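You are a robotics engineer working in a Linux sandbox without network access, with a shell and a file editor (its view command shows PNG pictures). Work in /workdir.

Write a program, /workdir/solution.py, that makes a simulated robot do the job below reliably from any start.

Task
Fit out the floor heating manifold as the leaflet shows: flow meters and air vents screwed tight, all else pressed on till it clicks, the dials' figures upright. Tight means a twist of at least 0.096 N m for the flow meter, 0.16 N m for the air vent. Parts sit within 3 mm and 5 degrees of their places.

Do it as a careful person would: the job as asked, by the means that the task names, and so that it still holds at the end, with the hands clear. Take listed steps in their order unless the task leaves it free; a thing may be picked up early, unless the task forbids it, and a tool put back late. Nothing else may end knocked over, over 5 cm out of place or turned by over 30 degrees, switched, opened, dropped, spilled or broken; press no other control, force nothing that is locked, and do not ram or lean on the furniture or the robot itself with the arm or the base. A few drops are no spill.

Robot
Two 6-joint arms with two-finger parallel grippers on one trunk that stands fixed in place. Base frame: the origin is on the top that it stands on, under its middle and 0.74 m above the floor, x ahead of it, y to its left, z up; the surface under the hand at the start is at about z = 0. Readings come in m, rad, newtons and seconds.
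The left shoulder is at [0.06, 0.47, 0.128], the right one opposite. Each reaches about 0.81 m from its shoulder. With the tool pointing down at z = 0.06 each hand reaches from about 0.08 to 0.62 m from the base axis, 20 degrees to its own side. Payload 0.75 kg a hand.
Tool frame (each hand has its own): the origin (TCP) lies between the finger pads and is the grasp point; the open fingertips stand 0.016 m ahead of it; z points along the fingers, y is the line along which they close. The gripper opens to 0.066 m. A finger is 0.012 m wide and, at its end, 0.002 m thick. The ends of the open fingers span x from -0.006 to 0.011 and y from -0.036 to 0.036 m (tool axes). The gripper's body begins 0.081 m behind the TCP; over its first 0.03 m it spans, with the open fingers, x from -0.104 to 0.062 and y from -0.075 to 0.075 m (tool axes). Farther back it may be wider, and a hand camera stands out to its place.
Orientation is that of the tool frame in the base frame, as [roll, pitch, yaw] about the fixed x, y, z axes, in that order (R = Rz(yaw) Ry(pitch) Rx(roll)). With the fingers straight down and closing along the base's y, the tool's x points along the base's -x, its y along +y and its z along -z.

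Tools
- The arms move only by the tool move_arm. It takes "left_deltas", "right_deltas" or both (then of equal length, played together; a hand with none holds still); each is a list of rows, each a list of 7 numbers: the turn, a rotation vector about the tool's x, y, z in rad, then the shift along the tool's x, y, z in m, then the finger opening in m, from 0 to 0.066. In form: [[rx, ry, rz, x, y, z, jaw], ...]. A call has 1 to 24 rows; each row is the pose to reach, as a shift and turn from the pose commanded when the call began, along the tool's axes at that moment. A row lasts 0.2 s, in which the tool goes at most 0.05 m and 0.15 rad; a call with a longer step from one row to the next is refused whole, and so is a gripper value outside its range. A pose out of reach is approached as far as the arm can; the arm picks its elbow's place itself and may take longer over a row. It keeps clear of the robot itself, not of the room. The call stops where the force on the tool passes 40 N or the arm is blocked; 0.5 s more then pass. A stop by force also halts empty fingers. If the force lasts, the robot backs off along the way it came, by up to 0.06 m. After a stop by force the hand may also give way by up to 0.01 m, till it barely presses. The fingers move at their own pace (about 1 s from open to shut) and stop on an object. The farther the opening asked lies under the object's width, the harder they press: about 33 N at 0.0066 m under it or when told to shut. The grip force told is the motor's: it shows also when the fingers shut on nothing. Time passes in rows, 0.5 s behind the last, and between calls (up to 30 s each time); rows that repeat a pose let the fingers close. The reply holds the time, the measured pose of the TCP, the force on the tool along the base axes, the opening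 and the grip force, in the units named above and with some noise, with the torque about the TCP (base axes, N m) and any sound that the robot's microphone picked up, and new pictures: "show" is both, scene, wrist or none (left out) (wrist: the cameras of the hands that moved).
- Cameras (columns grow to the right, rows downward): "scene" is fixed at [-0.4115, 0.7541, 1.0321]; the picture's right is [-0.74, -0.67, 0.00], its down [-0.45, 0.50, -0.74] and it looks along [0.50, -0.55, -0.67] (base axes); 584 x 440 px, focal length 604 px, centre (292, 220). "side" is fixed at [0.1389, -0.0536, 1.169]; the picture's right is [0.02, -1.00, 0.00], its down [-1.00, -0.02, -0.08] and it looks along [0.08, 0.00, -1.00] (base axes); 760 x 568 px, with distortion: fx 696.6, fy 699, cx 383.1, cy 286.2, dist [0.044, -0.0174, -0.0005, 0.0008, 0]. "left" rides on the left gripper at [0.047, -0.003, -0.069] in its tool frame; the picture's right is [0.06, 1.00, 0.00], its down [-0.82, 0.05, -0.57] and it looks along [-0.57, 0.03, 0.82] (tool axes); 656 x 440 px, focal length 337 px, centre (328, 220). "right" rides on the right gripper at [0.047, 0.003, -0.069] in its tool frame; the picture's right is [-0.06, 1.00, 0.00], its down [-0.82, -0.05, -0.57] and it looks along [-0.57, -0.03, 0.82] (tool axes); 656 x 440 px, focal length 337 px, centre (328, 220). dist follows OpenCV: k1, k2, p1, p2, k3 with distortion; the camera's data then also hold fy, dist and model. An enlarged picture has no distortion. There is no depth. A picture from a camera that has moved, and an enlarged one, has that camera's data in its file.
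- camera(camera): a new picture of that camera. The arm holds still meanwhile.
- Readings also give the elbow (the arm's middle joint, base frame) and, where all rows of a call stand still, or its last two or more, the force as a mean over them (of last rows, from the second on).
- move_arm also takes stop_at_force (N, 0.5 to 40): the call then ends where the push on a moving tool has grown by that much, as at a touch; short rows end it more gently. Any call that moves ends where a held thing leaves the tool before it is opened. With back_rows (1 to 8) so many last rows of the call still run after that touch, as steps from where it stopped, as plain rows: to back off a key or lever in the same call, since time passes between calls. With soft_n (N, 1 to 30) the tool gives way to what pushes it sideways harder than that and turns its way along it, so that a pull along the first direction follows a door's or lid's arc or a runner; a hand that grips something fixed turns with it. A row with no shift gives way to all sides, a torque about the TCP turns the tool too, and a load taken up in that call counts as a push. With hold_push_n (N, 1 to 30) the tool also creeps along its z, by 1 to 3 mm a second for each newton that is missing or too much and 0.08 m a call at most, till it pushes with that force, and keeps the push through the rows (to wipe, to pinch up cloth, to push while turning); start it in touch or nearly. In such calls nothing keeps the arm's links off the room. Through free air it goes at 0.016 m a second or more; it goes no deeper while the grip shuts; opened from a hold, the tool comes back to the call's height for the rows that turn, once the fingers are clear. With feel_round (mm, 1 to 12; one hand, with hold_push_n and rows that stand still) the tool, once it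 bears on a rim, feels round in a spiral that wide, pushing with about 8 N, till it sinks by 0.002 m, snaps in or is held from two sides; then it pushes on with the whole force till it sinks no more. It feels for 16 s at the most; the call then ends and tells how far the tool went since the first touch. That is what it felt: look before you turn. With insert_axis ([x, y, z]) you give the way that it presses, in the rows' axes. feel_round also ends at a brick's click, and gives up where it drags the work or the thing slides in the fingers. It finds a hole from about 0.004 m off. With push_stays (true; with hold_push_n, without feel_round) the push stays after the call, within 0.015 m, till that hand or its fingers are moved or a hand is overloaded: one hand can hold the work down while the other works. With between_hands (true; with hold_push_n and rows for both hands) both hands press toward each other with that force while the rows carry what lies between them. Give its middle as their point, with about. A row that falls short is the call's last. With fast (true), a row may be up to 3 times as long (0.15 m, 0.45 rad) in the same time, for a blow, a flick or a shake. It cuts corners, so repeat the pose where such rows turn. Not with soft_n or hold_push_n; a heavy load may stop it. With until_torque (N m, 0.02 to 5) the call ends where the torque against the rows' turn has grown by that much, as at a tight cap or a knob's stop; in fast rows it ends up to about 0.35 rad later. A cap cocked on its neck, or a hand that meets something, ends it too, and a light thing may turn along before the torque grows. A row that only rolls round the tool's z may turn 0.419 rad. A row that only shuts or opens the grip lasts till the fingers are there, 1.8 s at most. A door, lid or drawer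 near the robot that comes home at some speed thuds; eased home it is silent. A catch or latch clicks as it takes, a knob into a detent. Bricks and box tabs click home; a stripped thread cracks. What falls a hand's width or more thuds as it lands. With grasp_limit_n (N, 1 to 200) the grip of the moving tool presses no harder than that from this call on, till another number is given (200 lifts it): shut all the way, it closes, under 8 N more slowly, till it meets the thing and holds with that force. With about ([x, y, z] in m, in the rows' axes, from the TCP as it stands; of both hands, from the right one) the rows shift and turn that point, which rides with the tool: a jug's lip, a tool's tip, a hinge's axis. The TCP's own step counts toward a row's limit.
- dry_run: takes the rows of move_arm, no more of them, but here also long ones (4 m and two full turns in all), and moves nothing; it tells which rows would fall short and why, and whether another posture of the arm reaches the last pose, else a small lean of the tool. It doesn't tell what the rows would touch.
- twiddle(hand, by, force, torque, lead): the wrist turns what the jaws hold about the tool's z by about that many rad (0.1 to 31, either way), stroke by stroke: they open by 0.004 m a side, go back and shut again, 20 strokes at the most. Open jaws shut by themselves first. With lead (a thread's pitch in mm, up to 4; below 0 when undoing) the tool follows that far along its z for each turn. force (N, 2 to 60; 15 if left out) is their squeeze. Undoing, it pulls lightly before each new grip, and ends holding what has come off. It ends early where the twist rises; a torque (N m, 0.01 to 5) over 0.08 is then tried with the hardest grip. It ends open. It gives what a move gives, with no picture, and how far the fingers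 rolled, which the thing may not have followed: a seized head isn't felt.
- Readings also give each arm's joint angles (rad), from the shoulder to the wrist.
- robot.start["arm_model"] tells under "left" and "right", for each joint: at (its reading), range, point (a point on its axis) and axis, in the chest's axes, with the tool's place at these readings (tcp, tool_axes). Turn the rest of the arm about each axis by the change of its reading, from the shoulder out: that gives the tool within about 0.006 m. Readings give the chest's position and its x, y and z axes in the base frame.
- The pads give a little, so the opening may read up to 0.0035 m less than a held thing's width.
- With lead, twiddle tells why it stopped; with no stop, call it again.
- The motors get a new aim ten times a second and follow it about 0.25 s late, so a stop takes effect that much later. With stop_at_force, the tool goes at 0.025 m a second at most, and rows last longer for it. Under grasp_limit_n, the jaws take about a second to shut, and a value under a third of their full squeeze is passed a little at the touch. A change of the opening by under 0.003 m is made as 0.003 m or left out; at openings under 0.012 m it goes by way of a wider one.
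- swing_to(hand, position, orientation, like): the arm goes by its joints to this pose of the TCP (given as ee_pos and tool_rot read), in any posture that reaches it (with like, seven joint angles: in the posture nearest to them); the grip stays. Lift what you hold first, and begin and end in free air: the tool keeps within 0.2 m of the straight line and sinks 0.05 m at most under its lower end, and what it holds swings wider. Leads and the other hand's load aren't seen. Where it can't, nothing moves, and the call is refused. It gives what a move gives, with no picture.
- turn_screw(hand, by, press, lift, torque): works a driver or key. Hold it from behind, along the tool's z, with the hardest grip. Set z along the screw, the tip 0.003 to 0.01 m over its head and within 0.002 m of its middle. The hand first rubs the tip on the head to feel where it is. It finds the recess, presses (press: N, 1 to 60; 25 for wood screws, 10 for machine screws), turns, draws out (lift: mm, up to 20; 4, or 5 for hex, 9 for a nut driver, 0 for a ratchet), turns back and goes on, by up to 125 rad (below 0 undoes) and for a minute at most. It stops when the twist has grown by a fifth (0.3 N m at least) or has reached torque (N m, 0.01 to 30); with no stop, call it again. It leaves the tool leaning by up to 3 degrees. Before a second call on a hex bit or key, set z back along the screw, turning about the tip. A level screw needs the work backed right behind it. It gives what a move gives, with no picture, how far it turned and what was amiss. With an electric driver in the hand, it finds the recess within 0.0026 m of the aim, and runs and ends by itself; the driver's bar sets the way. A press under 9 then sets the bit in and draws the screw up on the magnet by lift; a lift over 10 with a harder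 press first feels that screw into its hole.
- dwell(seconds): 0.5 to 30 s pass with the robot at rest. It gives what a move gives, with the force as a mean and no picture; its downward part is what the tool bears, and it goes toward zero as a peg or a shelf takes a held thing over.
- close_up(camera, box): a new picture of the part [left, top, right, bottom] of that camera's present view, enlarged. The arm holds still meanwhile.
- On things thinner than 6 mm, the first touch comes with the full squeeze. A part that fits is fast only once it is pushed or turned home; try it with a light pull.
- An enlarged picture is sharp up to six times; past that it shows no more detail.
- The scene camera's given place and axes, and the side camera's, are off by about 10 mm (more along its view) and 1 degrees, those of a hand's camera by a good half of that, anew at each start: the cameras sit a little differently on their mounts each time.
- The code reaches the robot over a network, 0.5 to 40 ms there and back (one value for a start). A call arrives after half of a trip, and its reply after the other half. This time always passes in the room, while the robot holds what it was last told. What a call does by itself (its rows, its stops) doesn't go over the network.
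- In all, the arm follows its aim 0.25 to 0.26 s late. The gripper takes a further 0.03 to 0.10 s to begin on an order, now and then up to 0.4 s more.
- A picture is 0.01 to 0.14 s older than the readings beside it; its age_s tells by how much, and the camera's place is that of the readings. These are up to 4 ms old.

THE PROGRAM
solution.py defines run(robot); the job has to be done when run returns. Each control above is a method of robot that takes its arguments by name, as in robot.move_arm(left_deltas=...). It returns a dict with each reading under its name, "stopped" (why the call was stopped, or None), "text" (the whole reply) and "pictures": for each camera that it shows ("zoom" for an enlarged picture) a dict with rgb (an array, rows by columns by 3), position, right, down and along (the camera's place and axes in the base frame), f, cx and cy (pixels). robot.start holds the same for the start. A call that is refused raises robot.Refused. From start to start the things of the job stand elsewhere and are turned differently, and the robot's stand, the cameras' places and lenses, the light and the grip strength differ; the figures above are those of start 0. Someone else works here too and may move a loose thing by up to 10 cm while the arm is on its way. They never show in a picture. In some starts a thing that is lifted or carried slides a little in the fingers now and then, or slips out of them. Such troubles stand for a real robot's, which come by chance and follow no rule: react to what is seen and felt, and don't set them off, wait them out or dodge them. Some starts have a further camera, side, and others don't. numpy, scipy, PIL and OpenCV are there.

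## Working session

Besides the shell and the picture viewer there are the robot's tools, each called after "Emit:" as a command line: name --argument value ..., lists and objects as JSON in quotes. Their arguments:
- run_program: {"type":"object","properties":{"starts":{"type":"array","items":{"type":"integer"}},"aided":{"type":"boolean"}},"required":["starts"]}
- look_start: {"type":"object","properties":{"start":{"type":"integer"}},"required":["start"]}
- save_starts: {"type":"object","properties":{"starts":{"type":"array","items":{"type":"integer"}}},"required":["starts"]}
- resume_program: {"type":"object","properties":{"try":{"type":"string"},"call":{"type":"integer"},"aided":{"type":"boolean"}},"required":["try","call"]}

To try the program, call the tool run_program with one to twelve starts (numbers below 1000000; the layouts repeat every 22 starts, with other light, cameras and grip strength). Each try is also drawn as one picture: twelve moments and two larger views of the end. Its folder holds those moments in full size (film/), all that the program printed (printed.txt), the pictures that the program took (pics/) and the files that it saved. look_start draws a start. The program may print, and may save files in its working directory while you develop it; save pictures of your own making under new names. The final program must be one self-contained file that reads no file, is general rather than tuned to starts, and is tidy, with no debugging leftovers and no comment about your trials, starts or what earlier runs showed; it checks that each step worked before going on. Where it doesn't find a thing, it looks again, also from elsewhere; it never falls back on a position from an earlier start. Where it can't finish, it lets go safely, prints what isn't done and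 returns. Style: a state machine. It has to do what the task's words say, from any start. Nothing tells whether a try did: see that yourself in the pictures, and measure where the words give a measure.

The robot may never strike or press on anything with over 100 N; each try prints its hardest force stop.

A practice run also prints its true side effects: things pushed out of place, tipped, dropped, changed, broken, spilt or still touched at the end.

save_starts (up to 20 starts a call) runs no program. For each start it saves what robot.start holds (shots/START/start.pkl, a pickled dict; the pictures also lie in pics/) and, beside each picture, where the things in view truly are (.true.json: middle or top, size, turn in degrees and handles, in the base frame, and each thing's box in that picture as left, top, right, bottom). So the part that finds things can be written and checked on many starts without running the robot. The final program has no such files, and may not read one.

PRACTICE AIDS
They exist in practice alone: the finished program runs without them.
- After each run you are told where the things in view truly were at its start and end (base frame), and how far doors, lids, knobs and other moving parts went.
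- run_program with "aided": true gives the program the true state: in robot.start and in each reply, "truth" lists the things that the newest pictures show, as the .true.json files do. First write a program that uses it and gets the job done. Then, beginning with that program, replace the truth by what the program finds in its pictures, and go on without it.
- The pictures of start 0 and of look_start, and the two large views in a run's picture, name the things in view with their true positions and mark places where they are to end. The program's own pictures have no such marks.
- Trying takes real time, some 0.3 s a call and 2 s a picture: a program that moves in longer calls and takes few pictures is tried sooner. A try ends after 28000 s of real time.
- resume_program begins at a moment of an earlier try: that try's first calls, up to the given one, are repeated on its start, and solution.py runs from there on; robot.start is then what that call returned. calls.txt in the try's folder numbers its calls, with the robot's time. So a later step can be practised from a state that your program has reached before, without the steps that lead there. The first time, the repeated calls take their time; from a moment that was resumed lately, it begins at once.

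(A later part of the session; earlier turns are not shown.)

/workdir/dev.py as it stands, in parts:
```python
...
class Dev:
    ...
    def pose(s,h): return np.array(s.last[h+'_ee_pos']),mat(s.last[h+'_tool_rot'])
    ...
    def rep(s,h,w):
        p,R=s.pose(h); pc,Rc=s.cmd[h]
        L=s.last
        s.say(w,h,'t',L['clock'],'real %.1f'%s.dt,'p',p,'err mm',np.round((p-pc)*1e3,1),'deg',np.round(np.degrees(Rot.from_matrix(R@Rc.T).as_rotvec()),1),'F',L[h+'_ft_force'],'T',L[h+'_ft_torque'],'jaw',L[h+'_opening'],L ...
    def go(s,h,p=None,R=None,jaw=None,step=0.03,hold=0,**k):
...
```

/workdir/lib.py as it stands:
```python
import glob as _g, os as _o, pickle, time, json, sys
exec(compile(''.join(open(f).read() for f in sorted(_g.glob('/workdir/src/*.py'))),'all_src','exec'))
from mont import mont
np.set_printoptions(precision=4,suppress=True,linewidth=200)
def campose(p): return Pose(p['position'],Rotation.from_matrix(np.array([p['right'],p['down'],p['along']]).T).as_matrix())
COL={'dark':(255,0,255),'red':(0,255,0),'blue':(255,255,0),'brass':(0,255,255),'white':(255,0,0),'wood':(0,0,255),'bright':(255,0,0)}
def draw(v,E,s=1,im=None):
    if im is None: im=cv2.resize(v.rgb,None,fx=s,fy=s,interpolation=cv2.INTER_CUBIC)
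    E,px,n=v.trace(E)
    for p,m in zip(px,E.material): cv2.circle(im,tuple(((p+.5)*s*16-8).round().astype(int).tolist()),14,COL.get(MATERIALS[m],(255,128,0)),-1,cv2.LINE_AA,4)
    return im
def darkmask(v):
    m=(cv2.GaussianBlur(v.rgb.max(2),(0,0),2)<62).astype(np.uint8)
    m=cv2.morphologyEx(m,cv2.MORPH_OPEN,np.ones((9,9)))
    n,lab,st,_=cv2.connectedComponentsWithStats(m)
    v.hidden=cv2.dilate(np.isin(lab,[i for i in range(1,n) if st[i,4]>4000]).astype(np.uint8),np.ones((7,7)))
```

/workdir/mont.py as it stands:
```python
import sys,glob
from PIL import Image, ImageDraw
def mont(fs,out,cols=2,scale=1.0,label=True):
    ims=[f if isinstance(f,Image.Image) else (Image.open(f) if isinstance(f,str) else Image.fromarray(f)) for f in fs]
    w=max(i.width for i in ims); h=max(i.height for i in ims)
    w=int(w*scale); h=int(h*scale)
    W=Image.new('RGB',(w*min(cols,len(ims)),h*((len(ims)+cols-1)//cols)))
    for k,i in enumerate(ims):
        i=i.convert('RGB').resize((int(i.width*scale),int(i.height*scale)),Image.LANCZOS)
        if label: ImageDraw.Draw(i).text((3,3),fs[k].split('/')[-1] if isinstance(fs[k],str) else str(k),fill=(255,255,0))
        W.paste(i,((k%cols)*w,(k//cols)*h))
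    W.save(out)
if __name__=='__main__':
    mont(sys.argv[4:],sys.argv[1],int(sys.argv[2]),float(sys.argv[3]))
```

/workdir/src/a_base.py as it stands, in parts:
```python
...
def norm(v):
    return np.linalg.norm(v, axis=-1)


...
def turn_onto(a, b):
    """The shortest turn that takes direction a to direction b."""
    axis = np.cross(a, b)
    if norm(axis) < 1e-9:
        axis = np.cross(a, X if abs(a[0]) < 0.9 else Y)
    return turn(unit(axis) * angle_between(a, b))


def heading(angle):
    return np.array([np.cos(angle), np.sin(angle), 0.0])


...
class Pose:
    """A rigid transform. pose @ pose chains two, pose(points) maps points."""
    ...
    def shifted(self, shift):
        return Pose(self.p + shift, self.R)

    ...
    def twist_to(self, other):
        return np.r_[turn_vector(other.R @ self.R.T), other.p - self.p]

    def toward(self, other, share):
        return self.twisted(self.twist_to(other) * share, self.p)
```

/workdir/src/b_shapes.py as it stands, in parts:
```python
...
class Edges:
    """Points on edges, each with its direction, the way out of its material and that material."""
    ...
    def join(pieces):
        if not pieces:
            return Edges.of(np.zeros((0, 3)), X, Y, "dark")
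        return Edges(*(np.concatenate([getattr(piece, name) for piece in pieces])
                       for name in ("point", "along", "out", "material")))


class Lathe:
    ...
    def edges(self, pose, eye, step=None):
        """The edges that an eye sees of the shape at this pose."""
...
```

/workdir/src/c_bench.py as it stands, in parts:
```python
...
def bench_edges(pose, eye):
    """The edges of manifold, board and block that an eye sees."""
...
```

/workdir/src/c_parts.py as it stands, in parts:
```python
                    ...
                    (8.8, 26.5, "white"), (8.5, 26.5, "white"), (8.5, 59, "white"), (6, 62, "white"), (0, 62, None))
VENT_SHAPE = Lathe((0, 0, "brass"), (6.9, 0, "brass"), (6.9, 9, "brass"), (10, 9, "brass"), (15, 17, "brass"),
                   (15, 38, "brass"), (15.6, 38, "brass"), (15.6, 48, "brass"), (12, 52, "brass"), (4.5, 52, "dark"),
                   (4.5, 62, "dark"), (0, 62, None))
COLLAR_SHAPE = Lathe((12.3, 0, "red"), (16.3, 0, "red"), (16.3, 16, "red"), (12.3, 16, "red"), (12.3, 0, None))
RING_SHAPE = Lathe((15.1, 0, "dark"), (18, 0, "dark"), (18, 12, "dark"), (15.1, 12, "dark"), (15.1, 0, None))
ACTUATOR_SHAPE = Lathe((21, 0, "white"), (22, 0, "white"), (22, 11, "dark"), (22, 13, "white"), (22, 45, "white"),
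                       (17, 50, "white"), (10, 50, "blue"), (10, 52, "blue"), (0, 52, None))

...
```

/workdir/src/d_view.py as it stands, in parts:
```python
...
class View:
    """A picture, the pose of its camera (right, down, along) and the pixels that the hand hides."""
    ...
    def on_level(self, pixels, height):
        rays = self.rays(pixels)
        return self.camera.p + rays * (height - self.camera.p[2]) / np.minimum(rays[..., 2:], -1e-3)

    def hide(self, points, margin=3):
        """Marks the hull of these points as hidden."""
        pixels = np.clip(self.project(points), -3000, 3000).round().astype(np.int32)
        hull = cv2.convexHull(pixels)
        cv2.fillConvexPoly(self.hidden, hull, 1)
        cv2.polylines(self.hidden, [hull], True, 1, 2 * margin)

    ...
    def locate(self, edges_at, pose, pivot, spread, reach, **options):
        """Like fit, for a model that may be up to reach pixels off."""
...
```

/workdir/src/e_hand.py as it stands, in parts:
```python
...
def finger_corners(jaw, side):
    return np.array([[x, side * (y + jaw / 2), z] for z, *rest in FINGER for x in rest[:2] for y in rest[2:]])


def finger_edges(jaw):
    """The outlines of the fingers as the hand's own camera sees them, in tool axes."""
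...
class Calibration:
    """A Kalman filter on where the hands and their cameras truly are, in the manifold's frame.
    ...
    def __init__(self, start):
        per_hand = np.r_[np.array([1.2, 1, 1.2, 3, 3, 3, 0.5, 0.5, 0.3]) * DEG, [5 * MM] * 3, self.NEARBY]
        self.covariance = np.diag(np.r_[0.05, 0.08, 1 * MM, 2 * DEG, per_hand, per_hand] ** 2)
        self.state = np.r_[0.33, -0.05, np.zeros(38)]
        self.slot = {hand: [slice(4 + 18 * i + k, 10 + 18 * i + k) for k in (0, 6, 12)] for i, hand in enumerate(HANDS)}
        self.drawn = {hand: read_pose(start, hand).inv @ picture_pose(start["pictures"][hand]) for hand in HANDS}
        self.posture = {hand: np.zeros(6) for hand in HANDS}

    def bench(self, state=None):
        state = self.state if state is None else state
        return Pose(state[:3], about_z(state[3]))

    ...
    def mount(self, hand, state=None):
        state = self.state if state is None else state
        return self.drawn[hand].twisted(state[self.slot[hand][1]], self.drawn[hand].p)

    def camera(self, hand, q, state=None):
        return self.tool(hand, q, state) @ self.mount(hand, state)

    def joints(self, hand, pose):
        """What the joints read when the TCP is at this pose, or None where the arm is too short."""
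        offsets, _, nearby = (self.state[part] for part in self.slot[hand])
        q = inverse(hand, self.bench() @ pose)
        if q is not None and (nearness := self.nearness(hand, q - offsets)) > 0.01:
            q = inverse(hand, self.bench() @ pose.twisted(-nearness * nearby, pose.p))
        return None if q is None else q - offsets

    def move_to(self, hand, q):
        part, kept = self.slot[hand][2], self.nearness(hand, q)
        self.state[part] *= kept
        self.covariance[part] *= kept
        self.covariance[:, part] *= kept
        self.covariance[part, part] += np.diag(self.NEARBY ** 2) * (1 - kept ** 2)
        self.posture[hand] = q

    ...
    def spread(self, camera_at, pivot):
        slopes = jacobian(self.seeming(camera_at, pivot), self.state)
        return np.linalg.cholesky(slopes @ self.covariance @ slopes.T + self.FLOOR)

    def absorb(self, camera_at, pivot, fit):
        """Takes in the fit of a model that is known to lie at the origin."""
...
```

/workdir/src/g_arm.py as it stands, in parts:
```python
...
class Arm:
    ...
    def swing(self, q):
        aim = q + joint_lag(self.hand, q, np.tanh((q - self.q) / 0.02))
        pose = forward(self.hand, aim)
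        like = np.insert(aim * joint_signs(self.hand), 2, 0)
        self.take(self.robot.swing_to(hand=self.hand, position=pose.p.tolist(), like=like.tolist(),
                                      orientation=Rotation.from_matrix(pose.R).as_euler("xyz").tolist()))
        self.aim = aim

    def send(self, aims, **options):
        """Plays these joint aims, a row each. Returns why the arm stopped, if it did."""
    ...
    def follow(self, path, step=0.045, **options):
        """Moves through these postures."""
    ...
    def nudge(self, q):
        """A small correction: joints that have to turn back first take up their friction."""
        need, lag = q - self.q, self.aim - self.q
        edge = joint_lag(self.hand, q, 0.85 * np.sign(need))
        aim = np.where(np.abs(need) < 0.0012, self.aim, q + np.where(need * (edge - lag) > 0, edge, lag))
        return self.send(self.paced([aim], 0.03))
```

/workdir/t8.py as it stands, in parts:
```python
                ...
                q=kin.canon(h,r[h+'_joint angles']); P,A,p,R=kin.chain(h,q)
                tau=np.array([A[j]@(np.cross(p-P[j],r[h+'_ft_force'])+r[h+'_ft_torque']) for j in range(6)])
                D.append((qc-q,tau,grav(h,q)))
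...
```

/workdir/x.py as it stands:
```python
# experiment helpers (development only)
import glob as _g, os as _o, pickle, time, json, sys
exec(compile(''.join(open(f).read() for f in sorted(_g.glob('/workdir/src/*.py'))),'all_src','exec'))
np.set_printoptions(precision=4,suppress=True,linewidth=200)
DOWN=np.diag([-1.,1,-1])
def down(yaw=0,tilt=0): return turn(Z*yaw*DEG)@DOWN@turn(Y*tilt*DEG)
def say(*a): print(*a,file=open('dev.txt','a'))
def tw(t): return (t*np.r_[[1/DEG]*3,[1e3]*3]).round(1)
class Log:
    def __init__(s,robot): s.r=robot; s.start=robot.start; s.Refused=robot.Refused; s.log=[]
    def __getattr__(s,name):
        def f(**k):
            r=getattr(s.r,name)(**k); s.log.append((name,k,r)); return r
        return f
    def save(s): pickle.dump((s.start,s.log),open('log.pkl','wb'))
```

View /workdir/v/a.png

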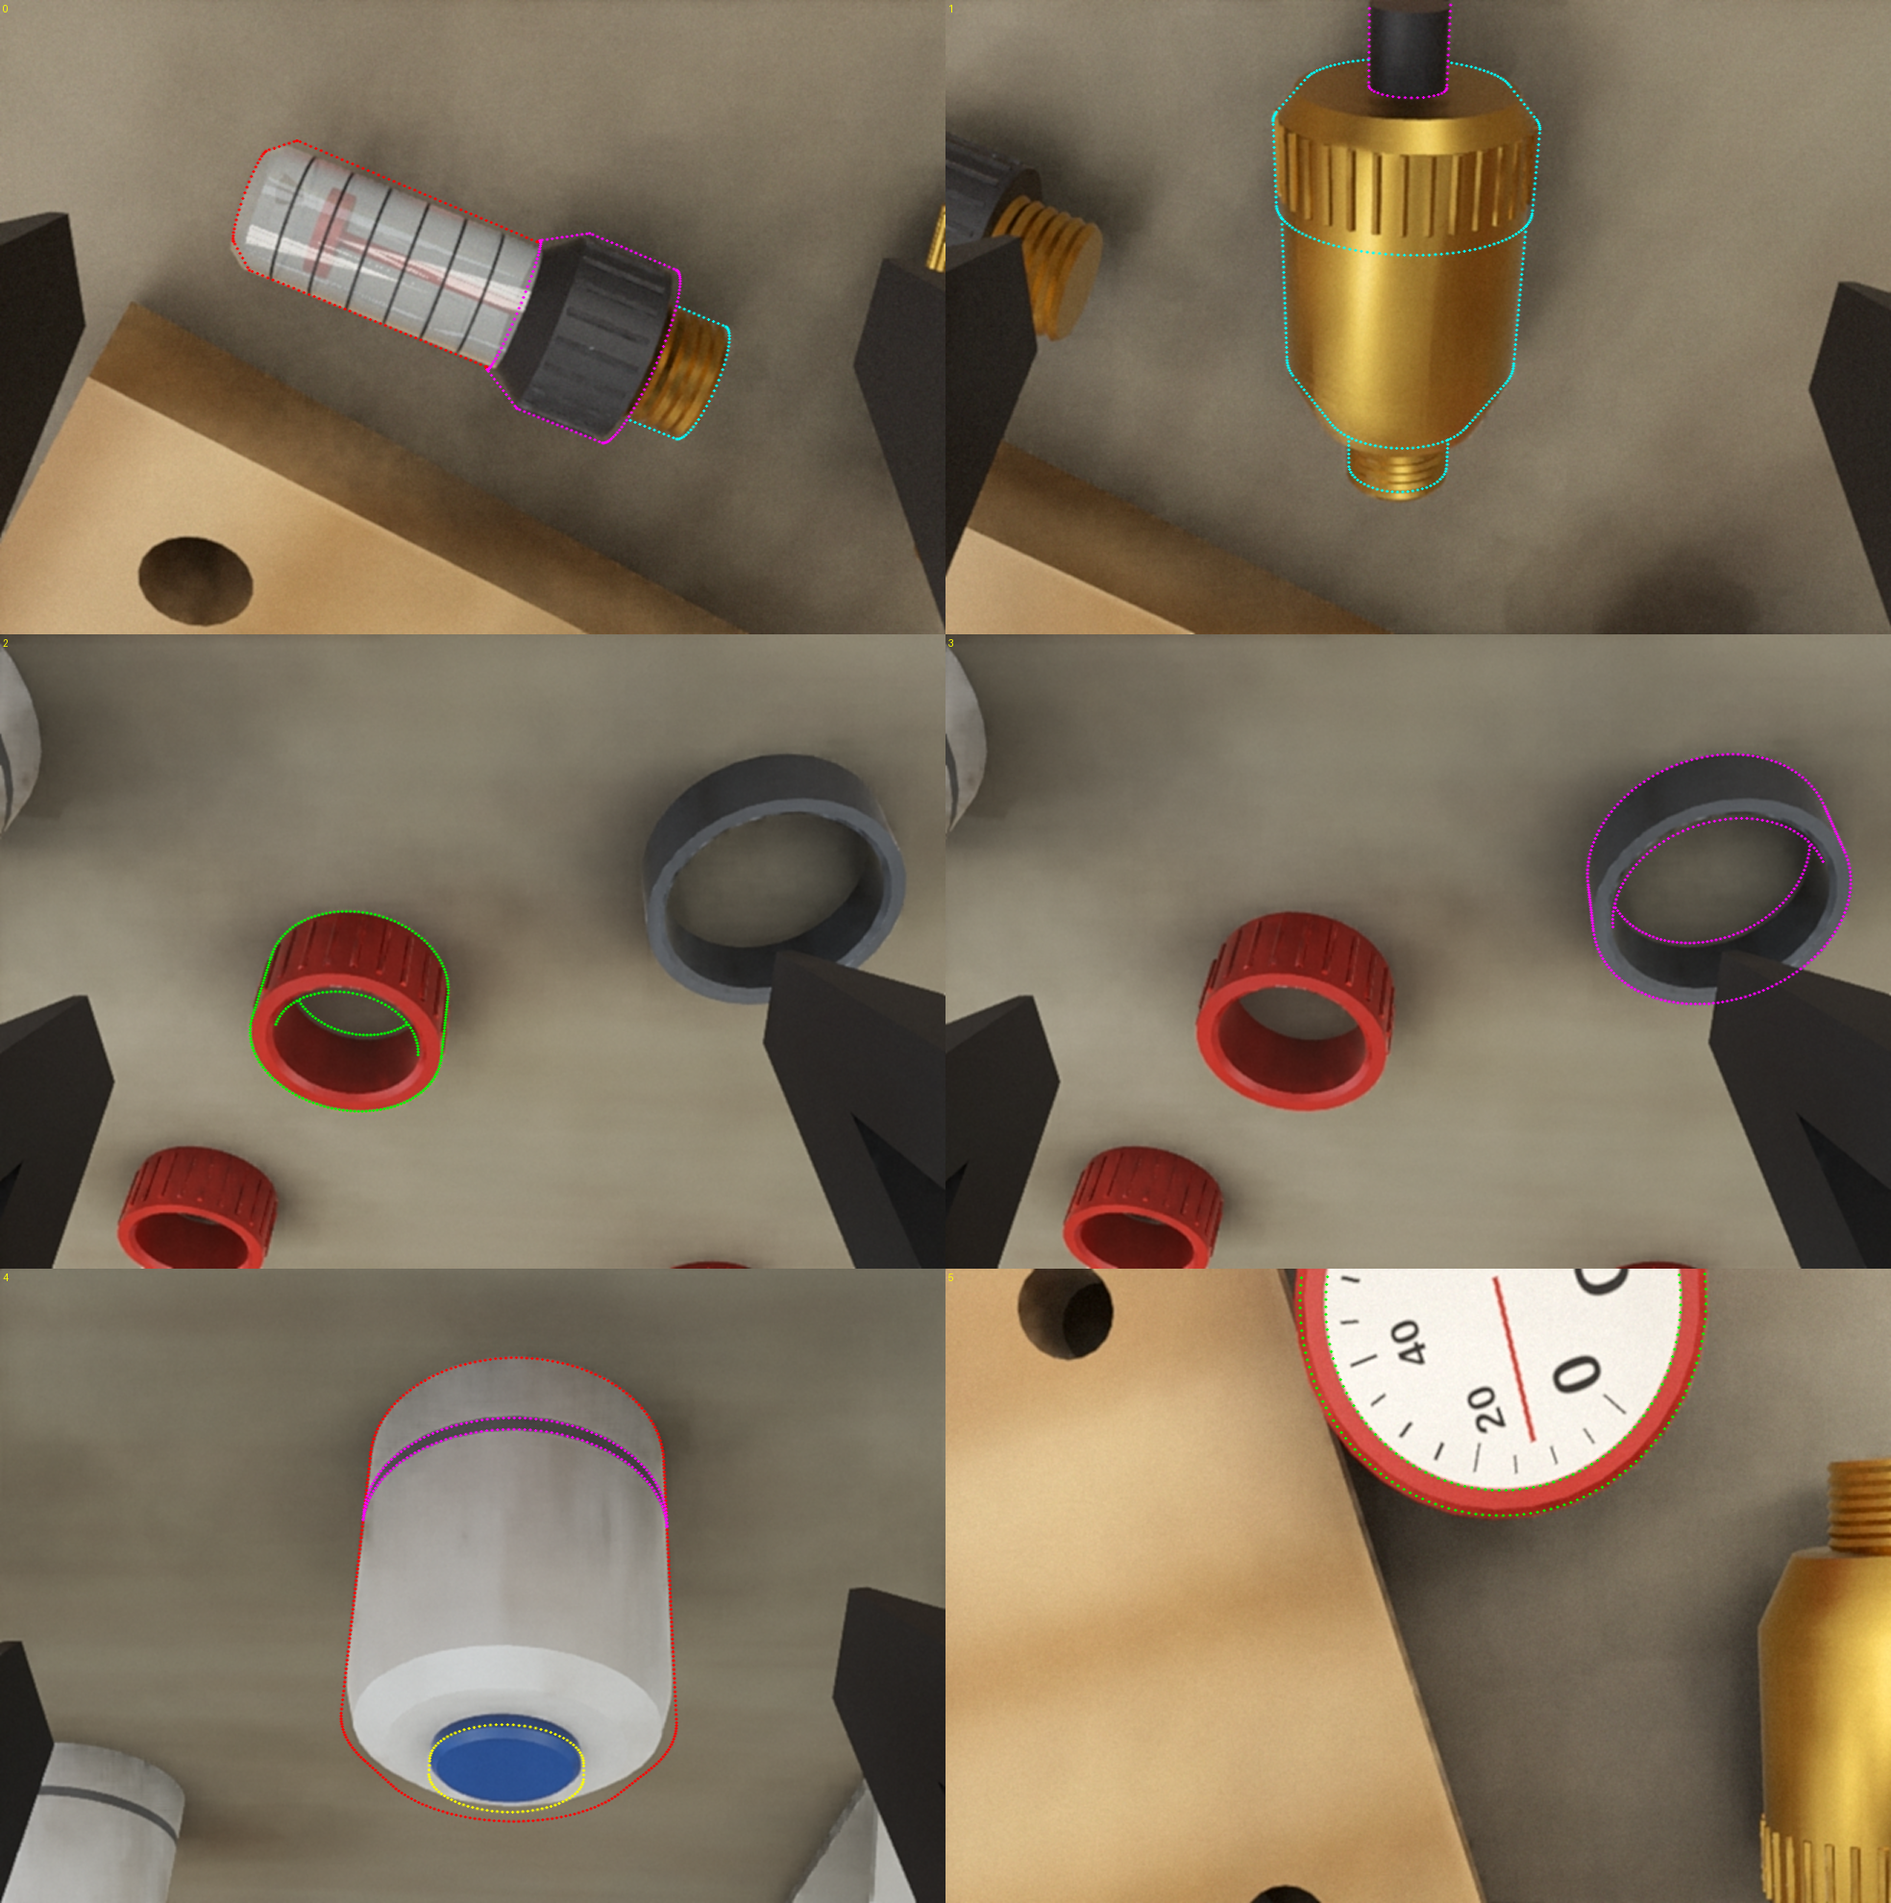

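```bash
cd /workdir && python3 - <<'EOF'
s=open('src/c_parts.py').read()
s=s.replace('''(22, 45, "white"),
                       (17, 50, "white"), (10, 50, "blue"), (10, 52, "blue"), (0, 52, None))''','''(22, 42, "white"),
                       (17, 48, "white"), (10, 48, "blue"), (10, 50.5, "blue"), (9, 51.5, "blue"), (0, 51.5, None))''')
s=s.replace('''(10, 9, "brass"), (15, 17, "brass"),
                   (15, 38, "brass"), (15.6, 38, "brass"), (15.6, 48, "brass"), (12, 52, "brass"), (4.5, 52, "dark"),
                   (4.5, 62, "dark"), (0, 62, None))''','''(11, 9, "brass"), (15, 18, "brass"),
                   (15.3, 50, "brass"), (12, 53, "brass"), (4.5, 53, "dark"), (4.5, 63, "dark"), (0, 63, None))''')
s=s.replace("12.3","12.7").replace("15.1","15.4")
open('src/c_parts.py','w').write(s)
EOF
cat >> x.py <<'EOF'
from lib import draw
from PIL import Image
class Rig:
    def __init__(s,robot,bench=None):
        s.R=Log(robot); s.cal=Calibration(robot.start); s.arm={h:Arm(s.R,h,s.cal) for h in HANDS}; s.n=0; s.held={h:None for h in HANDS}; s.fixed=[]
        if bench: s.cal.state[:2]=bench; s.cal.covariance[0,0]=s.cal.covariance[1,1]=1e-4; s.cal.covariance[3,3]=1e-4
        for h in HANDS: s.fingers(h,robot.start['pictures'][h])
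    def fingers(s,h,pic):
        cal=s.cal; at=lambda st: cal.mount(h,st); v=View(pic,cal.mount(h)); E=finger_edges(s.arm[h].jaw); piv=np.zeros(3)
        S=cal.spread(at,piv); f=v.locate(E.placed,Pose(),piv,S,60,scales=(.9,.95,1,1.05,1.1))
        if f.share>.6: cal.absorb(at,piv,f)
    def look(s,h):
        a=s.arm[h]; cal=s.cal; q=a.q; pic=s.R.camera(camera=h)['pictures'][h]
        cal.move_to(h,q); at=lambda st: cal.camera(h,q,st); v=View(pic,cal.camera(h,q))
        for k in(-1,1): v.hide(a.tool(finger_corners(a.jaw,k)),4)
        base=v.hidden.copy()
        for sh,P in s.fixed+([(s.held[h][0],a.tool@s.held[h][1])] if s.held[h] else []):
            v.hide(P(np.array([heading(t)*r+z*Z for t in np.arange(12)*np.pi/6 for r,z in zip(sh.r,sh.z)])),4)
        piv=v.on_level(v.centre-[0,60],0.08); S=cal.spread(at,piv); reach=3*norm(S[3:]).max()*337/norm(piv-v.camera.p)
        ed=lambda P: bench_edges(P,v.camera.p)
        f=v.locate(ed,Pose(),piv,S,min(reach,250),turns=(-.08,0,.08),scales=(.93,1,1.07),shrink=3) if reach>12 else v.fit(ed,Pose(),piv,S,(10,3))
        say('  look',h,'%.2f'%f.share,f.count,tw(Pose(piv).twist_to(f.pose@Pose(piv))))
        if f.share>.55 and f.count>100: cal.absorb(at,piv,f)
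        v.camera=cal.camera(h,q); v.hidden=base; return v
    def keep(s,v,*E):
        s.n+=1; im=draw(v,Edges.join(list(E)),1.5); Image.fromarray(im).save('o%02d.png'%s.n)
    def find(s,v,shape,P,sp,reach=30):
        ed=lambda Q: shape.edges(Q,v.camera.p); mid=P(Z*shape.top/2)
        f=v.locate(ed,P,mid,sp,reach,turns=(-.15,0,.15)); say('  find %.2f'%f.share,f.count,tw((P@Pose(Z*shape.top/2)).twist_to(f.pose@Pose(Z*shape.top/2)))); s.keep(v,ed(f.pose),bench_edges(Pose(),v.camera.p)); return f.pose
    def inhand(s,h):
        a=s.arm[h]; v=s.look(h); sh,G=s.held[h]; T=a.tool
        S=np.kron(np.eye(2),T.R)@np.diag([2*DEG,5*DEG,2*DEG,3*MM,1*MM,3*MM]); P=s.find(v,sh,T@G,S,15); s.held[h]=(sh,T.inv@P); say('  inhand',s.held[h][1].p*1e3,s.held[h][1].axis)
    def go(s,h,*poses,step=.045,tol=None,**k):
        a=s.arm[h]; st=a.follow([a.joints(P) for P in poses],step,**k); G=poses[-1]
        for i in range(4):
            if st or tol is None or norm((G.p-a.tool.p)*[1,1,.5])<tol: break
            a.nudge(a.joints(G))
        s.rep(h,'go',tw(G.twist_to(a.tool))); return st
    def line(s,h,G,step=.02,**k):
        T=s.arm[h].tool; n=1+int(norm(G.p-T.p)/.015+norm(T.twist_to(G)[:3])/.15); return s.go(h,*[T.toward(G,(i+1)/n) for i in range(n)],step=step,**k)
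    def jaw(s,h,w,**k):
        a=s.arm[h]; a.grip=w; a.send([a.aim],**k); s.rep(h,'jaw')
    def rep(s,h,*w):
        a=s.arm[h]; r=a.reply; extra=[l for l in r['text'].split('\n') if not l.startswith(('clock','left_','right_','chest','stops so','left joints','right joints'))]
        say(r['clock'],h[0],*w,'at',(a.tool.p*1e3).round(1),'F',a.force,'T',r[h+'_ft_torque'],'jaw',a.jaw,r[h+'_gripper_force'],extra or '')
    def truth(s,name,near):
        T=[t for t in pickle.load(open('/workdir/truth1.pkl','rb')) if name in t['name']]; t=min(T,key=lambda t:norm(np.array(t['centre'][:2])-near)); return s.cal.bench().inv(t['centre'])
UP=np.diag([1e-4,1e-4,1e-4,.006,.006,.0005])
EOF
cat > solution.py <<'EOF'
def run(robot):
    import sys; sys.path.insert(0,'/workdir')
    import x; globals().update({k:v for k,v in vars(x).items() if not k.startswith('__')})
    g=Rig(robot,(0.362,-0.069)); h='right'; a=g.arm[h]
    try:
        a.swing(a.joints(Pose([-.08,-.12,.27],down(40)))); g.look(h)
        g.go(h,Pose([-.03,-.05,.2],down(110,-20))); g.look(h)
        for name,shape,near,hold,seat in (('ring',RING_SHAPE,(0.269,-0.353),17,95.6),('actuator',ACTUATOR_SHAPE,(0.242,-0.482),42,95.6)):
            P=Pose(g.truth(name,near)*[1,1,0])
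            g.go(h,a.tool.shifted(Z*(.24-a.tool.p[2])),Pose(P.p+.22*Z,down(40)),Pose(P.p+(.06+hold*MM)*Z,down(40)))
            P=g.find(g.look(h),shape,P,UP); G=Pose(P.p+hold*MM*Z,down(40))
            g.line(h,G.shifted(.02*Z),tol=.001); g.line(h,G,step=.01); g.jaw(h,0); g.held[h]=(shape,a.tool.inv@P)
            g.line(h,G.shifted(.05*Z)); g.inhand(h)
            S=Pose(np.array([-50,-75,seat])*MM)
            def tool(z):
                H=g.held[h][1]; R=turn_onto(down(90)@H.axis,Z)@down(90); return Pose(S.p+z*MM*Z-R@H.p,R)
            g.go(h,Pose(P.p+.22*Z,down(40)),tool(90),tool(30)); g.inhand(h); g.line(h,tool(17),tol=.0008); g.inhand(h); g.line(h,tool(16),tol=.0008)
            for z in (13,11,9,7,5,3,1,-1,-3,-5,-7,-9):
                if g.go(h,tool(z)) or a.force[2]>33: break
                say('     part z %.1f'%(((a.tool@g.held[h][1]).p[2]-S.p[2])*1e3))
            g.inhand(h); g.go(h,a.tool); g.jaw(h,.06); P=a.tool@g.held[h][1]; g.held[h]=None; g.line(h,a.tool.shifted(.05*Z)); P=g.find(g.look(h),shape,P,np.diag([.05,.05,1e-4,.001,.001,.003]),10); say('  placed',P.p*1e3,P.axis); g.fixed.append((shape,P))
    finally: g.R.save()
EOF
```

```text
(no output)
```

Emit:
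run_program --starts '[1]' --aided true

```text
start 1: the program ran to its end; ended at 67 s after 71 calls; force stops 0; side effects: none; picture: runs/011_start1/film.png
truly, at the start (base frame, m): flow meter middle [0.208, 0.054, 0.011], turned 27.0 degrees; locking collar middle [0.294, -0.419, 0.008], turned -175.0 degrees; adapter ring middle [0.183, -0.308, 0.006], turned -134.0 degrees; valve actuator middle [0.242, -0.482, 0.026], turned 159.0 degrees; flow meter middle [0.268, 0.148, 0.011], turned 107.0 degrees; locking collar middle [0.395, -0.342, 0.008], turned 36.0 degrees; adapter ring middle [0.269, -0.353, 0.006], turned -12.0 degrees; valve actuator middle [0.616, -0.455, 0.026], turned -79.0 degrees; flow meter middle [0.189, 0.303, 0.011], turned 53.0 degrees; locking collar middle [0.529, -0.031, 0.008], turned 175.0 degrees; adapter ring middle [0.518, -0.259, 0.006], turned -95.0 degrees; valve actuator middle [0.504, -0.352, 0.026], turned 89.0 degrees; flow meter middle [0.297, 0.315, 0.011], turned 122.0 degrees; locking collar middle [0.357, -0.461, 0.008], turned -79.0 degrees; adapter ring middle [0.53, -0.153, 0.006], turned 29.0 degrees; valve actuator middle [0.501, -0.471, 0.026], turned 105.0 degrees
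truly, at the end (base frame, m): flow meter middle [0.208, 0.054, 0.011], turned 27.0 degrees; locking collar middle [0.294, -0.419, 0.008], turned -175.0 degrees; adapter ring middle [0.183, -0.308, 0.006], turned -134.0 degrees; valve actuator middle [0.315, -0.145, 0.128], turned -153.0 degrees; flow meter middle [0.268, 0.148, 0.011], turned 107.0 degrees; locking collar middle [0.395, -0.342, 0.008], turned 36.0 degrees; adapter ring middle [0.315, -0.145, 0.104], turned 38.0 degrees; valve actuator middle [0.616, -0.455, 0.026], turned -79.0 degrees; flow meter middle [0.189, 0.303, 0.011], turned 53.0 degrees; locking collar middle [0.529, -0.031, 0.008], turned 175.0 degrees; adapter ring middle [0.518, -0.259, 0.006], turned -95.0 degrees; valve actuator middle [0.504, -0.352, 0.026], turned 89.0 degrees; flow meter middle [0.297, 0.315, 0.011], turned 122.0 degrees; locking collar middle [0.357, -0.461, 0.008], turned -79.0 degrees; adapter ring middle [0.53, -0.153, 0.006], turned 29.0 degrees; valve actuator middle [0.501, -0.471, 0.026], turned 105.0 degrees
```

```bash
cd /workdir && cat $(ls -d runs/*|tail -1)/dev.txt
```

```text
  look right 0.88 649 [ 5.8  0.3  0.6 -6.2 27.8 11.8]
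4.8 r go [-0.3  0.3 -0.1 -0.6  0.5 -1. ] at [-30.6 -49.5 199. ] F [-0.7 -0.2  0.5] T [-0.13, 0.02, 0.03] jaw 0.066 0.0 
  look right 0.83 558 [ 0.1 -0.1 -0.1  0.2 -0.7 -1.9]
8.5 r go [-0.1 -0.   0.   0.7  1.1  1.6] at [ -86.9 -273.9   78.6] F [-0.6  0.7  1.1] T [-0.01, 0.06, -0.01] jaw 0.066 0.3 
  look right 1.00 36 [-0.3  0.5  0.  -2.1  0.5 -4.5]
  find 0.18 154 [ -0.    0.    0.  -14.4  -6.   -0.5]
10.9 r go [-0.2  0.  -0.1  0.2 -0.8 -0.3] at [-101.7 -281.7   36.1] F [1.5 1.  0.1] T [0.12, -0.1, -0.01] jaw 0.066 0.1 
12.0 r go [ 0.1 -0.1  0.1  1.3  0.4 -0.4] at [-100.7 -280.5   16. ] F [-0.2  0.3  2.6] T [-0.08, 0.1, -0.01] jaw 0.066 0.1 
13.3 r jaw at [-102.1 -280.8   14.6] F [1.8 0.8 3.1] T [-0.09, -0.01, 0.03] jaw 0.0344 33.2 
14.7 r go [-0.2 -0.2 -0.2  1.3  0.1 -0.1] at [-100.7 -280.8   66.4] F [ 0.3 -0.1 -3.7] T [0.09, -0.05, -0.04] jaw 0.0344 33.0 
  look right 1.00 25 [-0.1  0.3  0.1 -1.1  1.2 -1.8]
  find 0.97 110 [ 0.8 -1.5  6.8 -2.4 -1.8 -1.8]
  inhand [ 2.8693 -0.1595 16.8891] [ 0.0308  0.0072 -0.9995]
18.1 r go [ 0.   0.  -0.   0.4  0.1  3.5] at [-49.7 -71.5 145.9] F [1.2 0.6 2.2] T [-0.01, 0.09, -0.02] jaw 0.0344 33.2 
  look right 0.79 349 [-0.1 -0.1  0.  -0.8 -1.  -2. ]
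  find 0.96 110 [ 0.2  0.3 -0.   0.  -0.  -0. ]
  inhand [ 2.8536 -0.1558 16.8946] [ 0.0334  0.0023 -0.9994]
22.4 r go [-0.1 -0.1 -0.2 -0.1 -1.2  1.1] at [-50.2 -72.8 130.5] F [0.9 0.3 0.6] T [0.1, -0.02, 0.04] jaw 0.0344 33.2 
  look right 0.76 291 [ 0.1 -0.   0.  -0.1 -0.1  1.1]
  find 0.95 110 [-0.3 -0.   0.  -0.  -0.1  0.3]
  inhand [ 3.0173 -0.1172 16.596 ] [ 0.0289  0.0025 -0.9996]
23.6 r go [ 0.1  0.   0.1 -0.3  0.   0. ] at [-50.4 -71.5 128.1] F [2.5 2.3 1.4] T [-0.14, 0.04, -0.01] jaw 0.0344 33.4 
24.3 r go [ 0.1  0.   0.1 -0.3  0.   0.6] at [-50.4 -71.5 125.7] F [0.5 1.  2.4] T [-0.08, 0.04, 0.02] jaw 0.0344 32.8 
     part z 13.6
25.0 r go [ 0.1 -0.  -0.  -0.4 -0.   1.4] at [-50.4 -71.5 124.5] F [0.3 0.1 2.1] T [-0.09, 0.09, 0.02] jaw 0.0344 32.9 
     part z 12.4
25.8 r go [ 0.1 -0.  -0.  -0.3  0.2  0.4] at [-50.4 -71.4 121.5] F [1.3 0.8 1.3] T [-0.1, 0.09, 0.0] jaw 0.0344 32.8 
     part z 9.4
26.5 r go [-0.   0.1 -0.  -0.4  0.3  0.2] at [-50.4 -71.2 119.3] F [-0.9 -0.3  1.4] T [-0.1, 0.08, -0.02] jaw 0.0344 33.3 
     part z 7.2
27.2 r go [ 0.1  0.   0.  -0.3  0.3  0.7] at [-50.4 -71.2 117.8] F [0.7 2.1 0.6] T [-0.06, 0.04, -0.03] jaw 0.0344 33.0 
     part z 5.6
27.9 r go [ 0.1 -0.   0.  -0.3  0.2  0.1] at [-50.4 -71.4 115.2] F [-0.3 -0.6  0.6] T [0.0, 0.0, -0.01] jaw 0.0344 33.5 
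     part z 3.1
28.7 r go [ 0.1  0.   0.  -0.3  0.   1.7] at [-50.4 -71.5 114.8] F [-1.5 -0.7  3.3] T [-0.05, 0.03, 0.02] jaw 0.0344 33.1 
     part z 2.7
29.4 r go [ 0.2 -0.1  0.  -0.1  0.3  3.2] at [-50.1 -71.2 114.3] F [-1.9 -1.6 12.4] T [-0.18, 0.12, 0.01] jaw 0.0344 32.3 
     part z 2.2
30.1 r go [ 0.3 -0.1  0.  -0.1  0.3  5.1] at [-50.2 -71.2 114.2] F [-1.7 -2.  15.5] T [-0.2, 0.11, 0.0] jaw 0.0344 32.8 
     part z 2.1
30.9 r go [ 0.5 -0.3  0.   0.   0.5  7.1] at [-50.  -71.  114.2] F [-3.5 -3.5 16.7] T [-0.25, 0.14, -0.01] jaw 0.0344 33.0 
     part z 2.1
31.6 r go [ 0.6 -0.4  0.  -0.1  0.2  8.9] at [-50.2 -71.3 114. ] F [-4.2 -5.  20.2] T [-0.32, 0.18, -0.02] jaw 0.0344 33.1 
     part z 1.9
32.3 r go [ 0.6 -0.4  0.  -0.4  0.  10.1] at [-50.5 -71.5 113.2] F [-4.9 -5.6 21.6] T [-0.33, 0.25, -0.05] jaw 0.0344 33.3 ['heard: snap']
     part z 1.1
  look right 0.76 197 [ 0.1 -0.   0.1 -0.4 -0.   0.5]
  find 0.66 102 [-3.6  0.   6.5 -0.1 -1.6  2.1]
  inhand [ 5.0024  0.0064 14.5237] [-0.0332  0.0043 -0.9994]
33.5 r go [ 0.  -0.  -0.1 -0.1 -0.   0.3] at [-50.3 -71.5 113.3] F [2.  1.5 0.6] T [-0.02, 0.18, 0.04] jaw 0.0344 33.0 
34.6 r jaw at [-50.3 -71.4 113.3] F [ 0.3 -0.6 -1.1] T [0.01, 0.01, 0.01] jaw 0.0604 0.1 
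35.7 r go [ 0.2  0.   0.  -0.6 -0.3  0.8] at [-50.9 -71.7 164.1] F [-0.5  1.4 -2.1] T [0.01, -0.1, 0.01] jaw 0.0604 0.0 
  look right 0.74 645 [ 0.  -0.1  0.   0.4 -0.2  1.4]
  find 0.53 152 [ 2.5  8.3  0.1  0.3  2.4 -2.1]
  placed [-50.8141 -73.9784  96.8845] [0.1356 0.0082 0.9907]
39.3 r go [ 0.2 -0.1  0.2  0.8  1.2  1.7] at [-113.4 -400.3  103.7] F [-0.7  0.   1. ] T [0.07, 0.06, 0.0] jaw 0.0604 0.1 
  look right 1.00 28 [-0.2  0.3  0.1 -6.8  5.9 -4.9]
  find 0.12 257 [ 0.   0.  -0.  -4.9 -3.7 -0.4]
40.9 r go [ 0.2 -0.2  0.1  0.6  0.8 -0.3] at [-118.5 -404.4   61.4] F [-0.9  0.6  2.3] T [0.06, 0.08, -0.02] jaw 0.0604 0.1 
42.1 r go [ 0.  -0.4 -0.   0.4  0.4  0.6] at [-118.8 -404.7   42.3] F [ 1.1 -0.6  2.2] T [0.04, 0.12, -0.03] jaw 0.0604 0.1 
43.7 r jaw at [-119.2 -404.5   41. ] F [1.  0.4 5.8] T [0.14, 0.17, 0.0] jaw 0.0408 33.1 
45.0 r go [-0.  -0.1 -0.1  0.2 -0.1  0.4] at [-118.9 -405.3   92. ] F [ 0.3 -0.6 -3.8] T [0.04, -0.09, -0.02] jaw 0.0408 32.9 
  look right 1.00 12 [ 0.1  0.   0.2 -8.2  4.6 -2.2]
  find 0.18 236 [-3.5  3.5  0.5 -6.2  0.6 -5.8]
  inhand [ 7.1201  3.7172 47.1379] [-0.0882  0.0068 -0.9961]
48.7 r go [ 0.  -0.1  0.1 -2.1  2.1  1.7] at [-48.1 -70.  174.9] F [0.6 0.5 1.3] T [-0.03, 0.04, 0.03] jaw 0.0408 32.6 
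  look right 0.76 422 [-0.1 -0.1 -0.1  0.1 -0.5 -1.4]
  find 0.46 239 [ 2.7 -0.  -0.3  3.9 -8.2  2.6]
  inhand [13.8785 -0.2014 43.8976] [-0.0416  0.008  -0.9991]
53.1 r go [ 0.1 -0.6 -0.2  1.1  0.2  1.6] at [-48.8 -62.7 158.7] F [ 0.4  0.5 -2.9] T [0.02, 0.06, 0.0] jaw 0.0408 32.8 
  look right 0.72 427 [ 0.2 -0.1  0.   0.7  0.5  1.3]
  find 0.70 238 [ 1.7  1.2 -6.9  0.3 -0.7  1.1]
  inhand [13.7704 -0.0089 42.8236] [-0.0118 -0.0118 -0.9999]
54.3 r go [ 0.2  0.   0.   0.6  0.1 -0.6] at [-49.9 -61.7 153.9] F [-2.4 -3.6 -2.3] T [0.11, -0.05, 0.01] jaw 0.0408 32.9 
55.0 r go [ 0.1 -0.1  0.1 -0.2  0.8 -0.6] at [-50.7 -61.  151. ] F [0.1 0.9 1.9] T [-0.06, 0.16, -0.03] jaw 0.0408 32.9 
     part z 12.4
55.7 r go [ 0.2 -0.1 -0.  -0.3  0.7  0.4] at [-50.8 -61.  150. ] F [1.4 1.2 1.4] T [-0.09, 0.08, 0.01] jaw 0.0408 33.4 
     part z 11.4
56.5 r go [ 0.2 -0.1  0.  -0.4  0.5 -0.5] at [-50.9 -61.3 147.1] F [0.5 1.2 2.4] T [-0.1, 0.15, 0.01] jaw 0.0408 33.1 
     part z 8.5
57.2 r go [ 0.2 -0.1  0.  -0.4  0.4  1.4] at [-50.9 -61.3 147. ] F [-1.8 -0.8  2.7] T [-0.04, 0.12, 0.02] jaw 0.0408 32.6 
     part z 8.4
57.9 r go [ 0.3 -0.2  0.  -0.4  0.5  2.9] at [-50.9 -61.2 146.4] F [-0.8 -0.7 13.9] T [-0.44, 0.2, -0.03] jaw 0.0408 32.5 
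     part z 7.8
58.7 r go [ 0.6 -0.4  0.  -0.4  0.6  4.8] at [-51.  -61.2 146.4] F [-0.5 -1.1 12.8] T [-0.33, 0.12, -0.02] jaw 0.0408 33.0 
     part z 7.7
59.5 r go [ 0.7 -0.4  0.  -0.7  0.4  6.8] at [-51.2 -61.4 146.3] F [-1.3 -0.2 16.5] T [-0.5, 0.23, -0.01] jaw 0.0408 33.2 
     part z 7.6
60.2 r go [ 0.7 -0.4  0.  -1.   0.   7.9] at [-51.5 -61.7 145.5] F [-1.9 -3.5 19.5] T [-0.58, 0.53, 0.04] jaw 0.0408 33.0 ['heard: snap']
     part z 6.8
60.9 r go [ 0.7 -0.4  0.  -0.9 -0.2  9.8] at [-51.5 -61.9 145.4] F [-3.1 -4.8 20.7] T [-0.54, 0.62, 0.04] jaw 0.0408 32.7 
     part z 6.6
61.6 r go [ 0.8 -0.4  0.  -0.8 -0.  11.8] at [-51.4 -61.8 145.4] F [-4.5 -6.  23.5] T [-0.64, 0.65, 0.03] jaw 0.0408 32.6 
     part z 6.6
62.4 r go [ 0.9 -0.5 -0.1 -0.8 -0.2 13.7] at [-51.3 -61.9 145.3] F [-5.4 -7.8 26.5] T [-0.7, 0.65, 0.05] jaw 0.0408 32.6 
     part z 6.5
63.1 r go [ 1.1 -0.6 -0.1 -0.9 -0.2 15.7] at [-51.4 -62.  145.3] F [-6.3 -7.4 29.9] T [-0.77, 0.66, 0.0] jaw 0.0408 33.1 
     part z 6.5
  look right 0.78 400 [-0.   0.   0.1 -0.5 -0.1  0.2]
  find 0.70 240 [-1.8  0.3 -0.  -0.  -0.2  0. ]
  inhand [14.7988  0.1509 42.7475] [-0.0433 -0.0163 -0.9989]
64.3 r go [-0.  -0.  -0.   0.  -0.1  0.5] at [-51.1 -62.1 145.8] F [3.2 3.8 1. ] T [0.06, 0.22, 0.04] jaw 0.0408 32.9 
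65.4 r jaw at [-51.  -62.2 145.8] F [1.3 2.4 0.3] T [-0.03, 0.08, 0.0] jaw 0.0598 0.0 
66.6 r go [ 0.3 -0.2  0.1  0.3  0.4 -0.4] at [-50.7 -61.8 195.4] F [ 0.1  0.9 -2. ] T [0.06, -0.06, 0.01] jaw 0.0598 0.1 
  look right 0.75 697 [ 0.  -0.1  0.   0.4  0.1  1.4]
  find 0.79 255 [ 0.2  0.4 -0.   0.4  0.2 -1.1]
  placed [-50.0443 -75.4352 101.6184] [0.0007 0.0098 1.    ]
```

```bash
cd /workdir && R=runs/011_start1 && ls $R/o*.png | wc -l && python3 mont.py v/a.png 3 0.6 $R/o0[1-9].png $R/o1[0-2].png
```

```text
12
```

View /workdir/v/a.png

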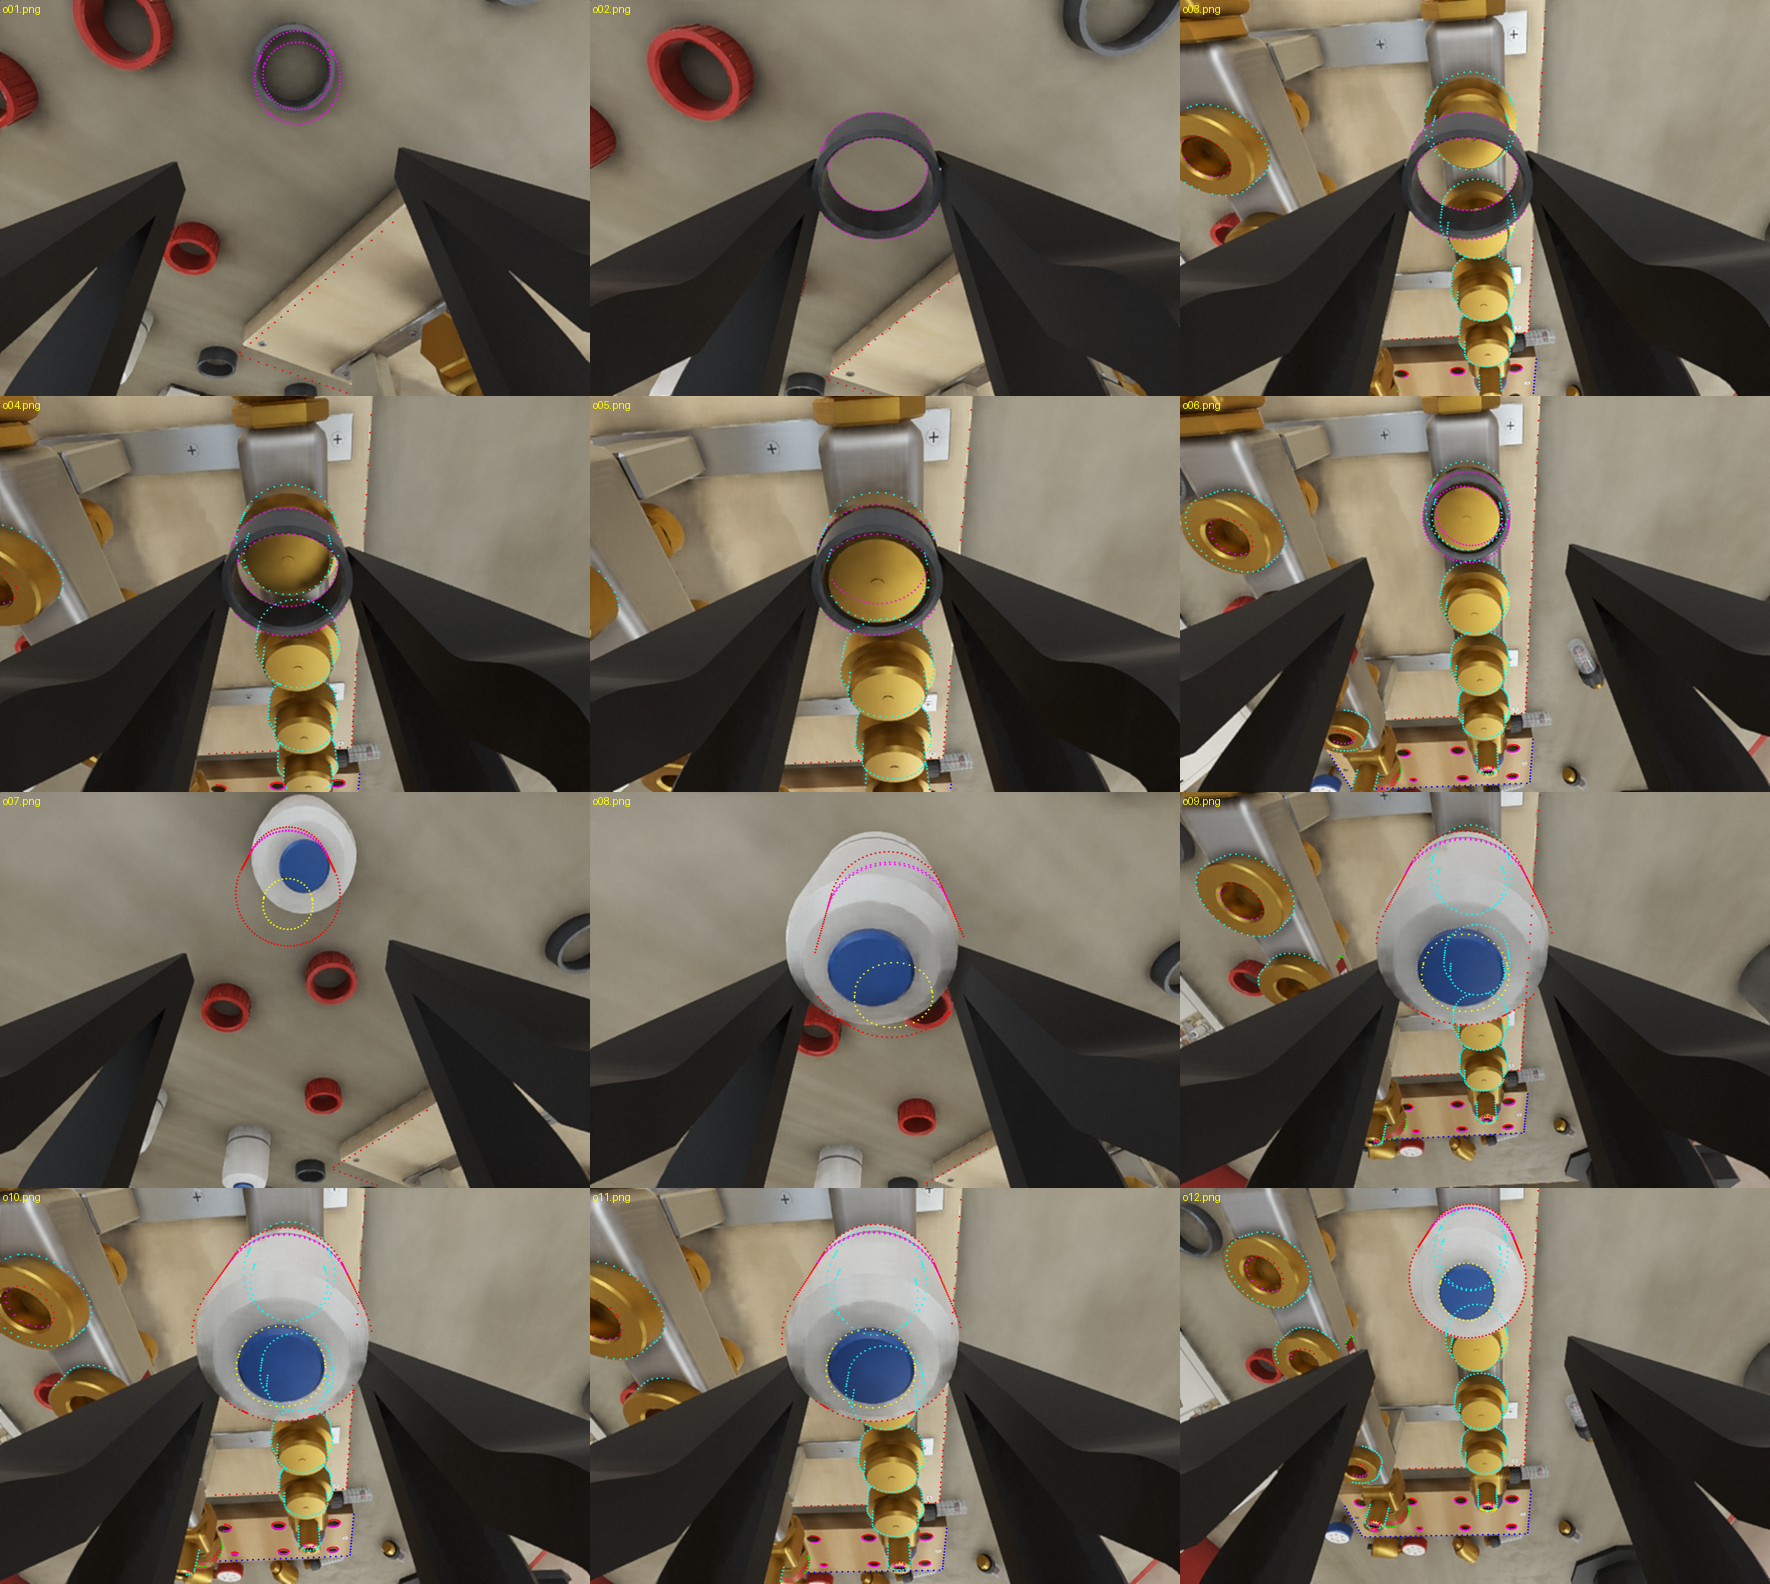

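```bash
cd /workdir && cat > t16.py <<'EOF'
from lib import *
ims=[]
for s in range(0,40,2):
    st=pickle.load(open(f'shots/{s}/start.pkl','rb')); ims.append(st['pictures']['left' if s%4 else 'right']['rgb'])
mont(ims,'v/a.png',5,0.6)
EOF
python3 t16.py
```

```text
(no output)
```

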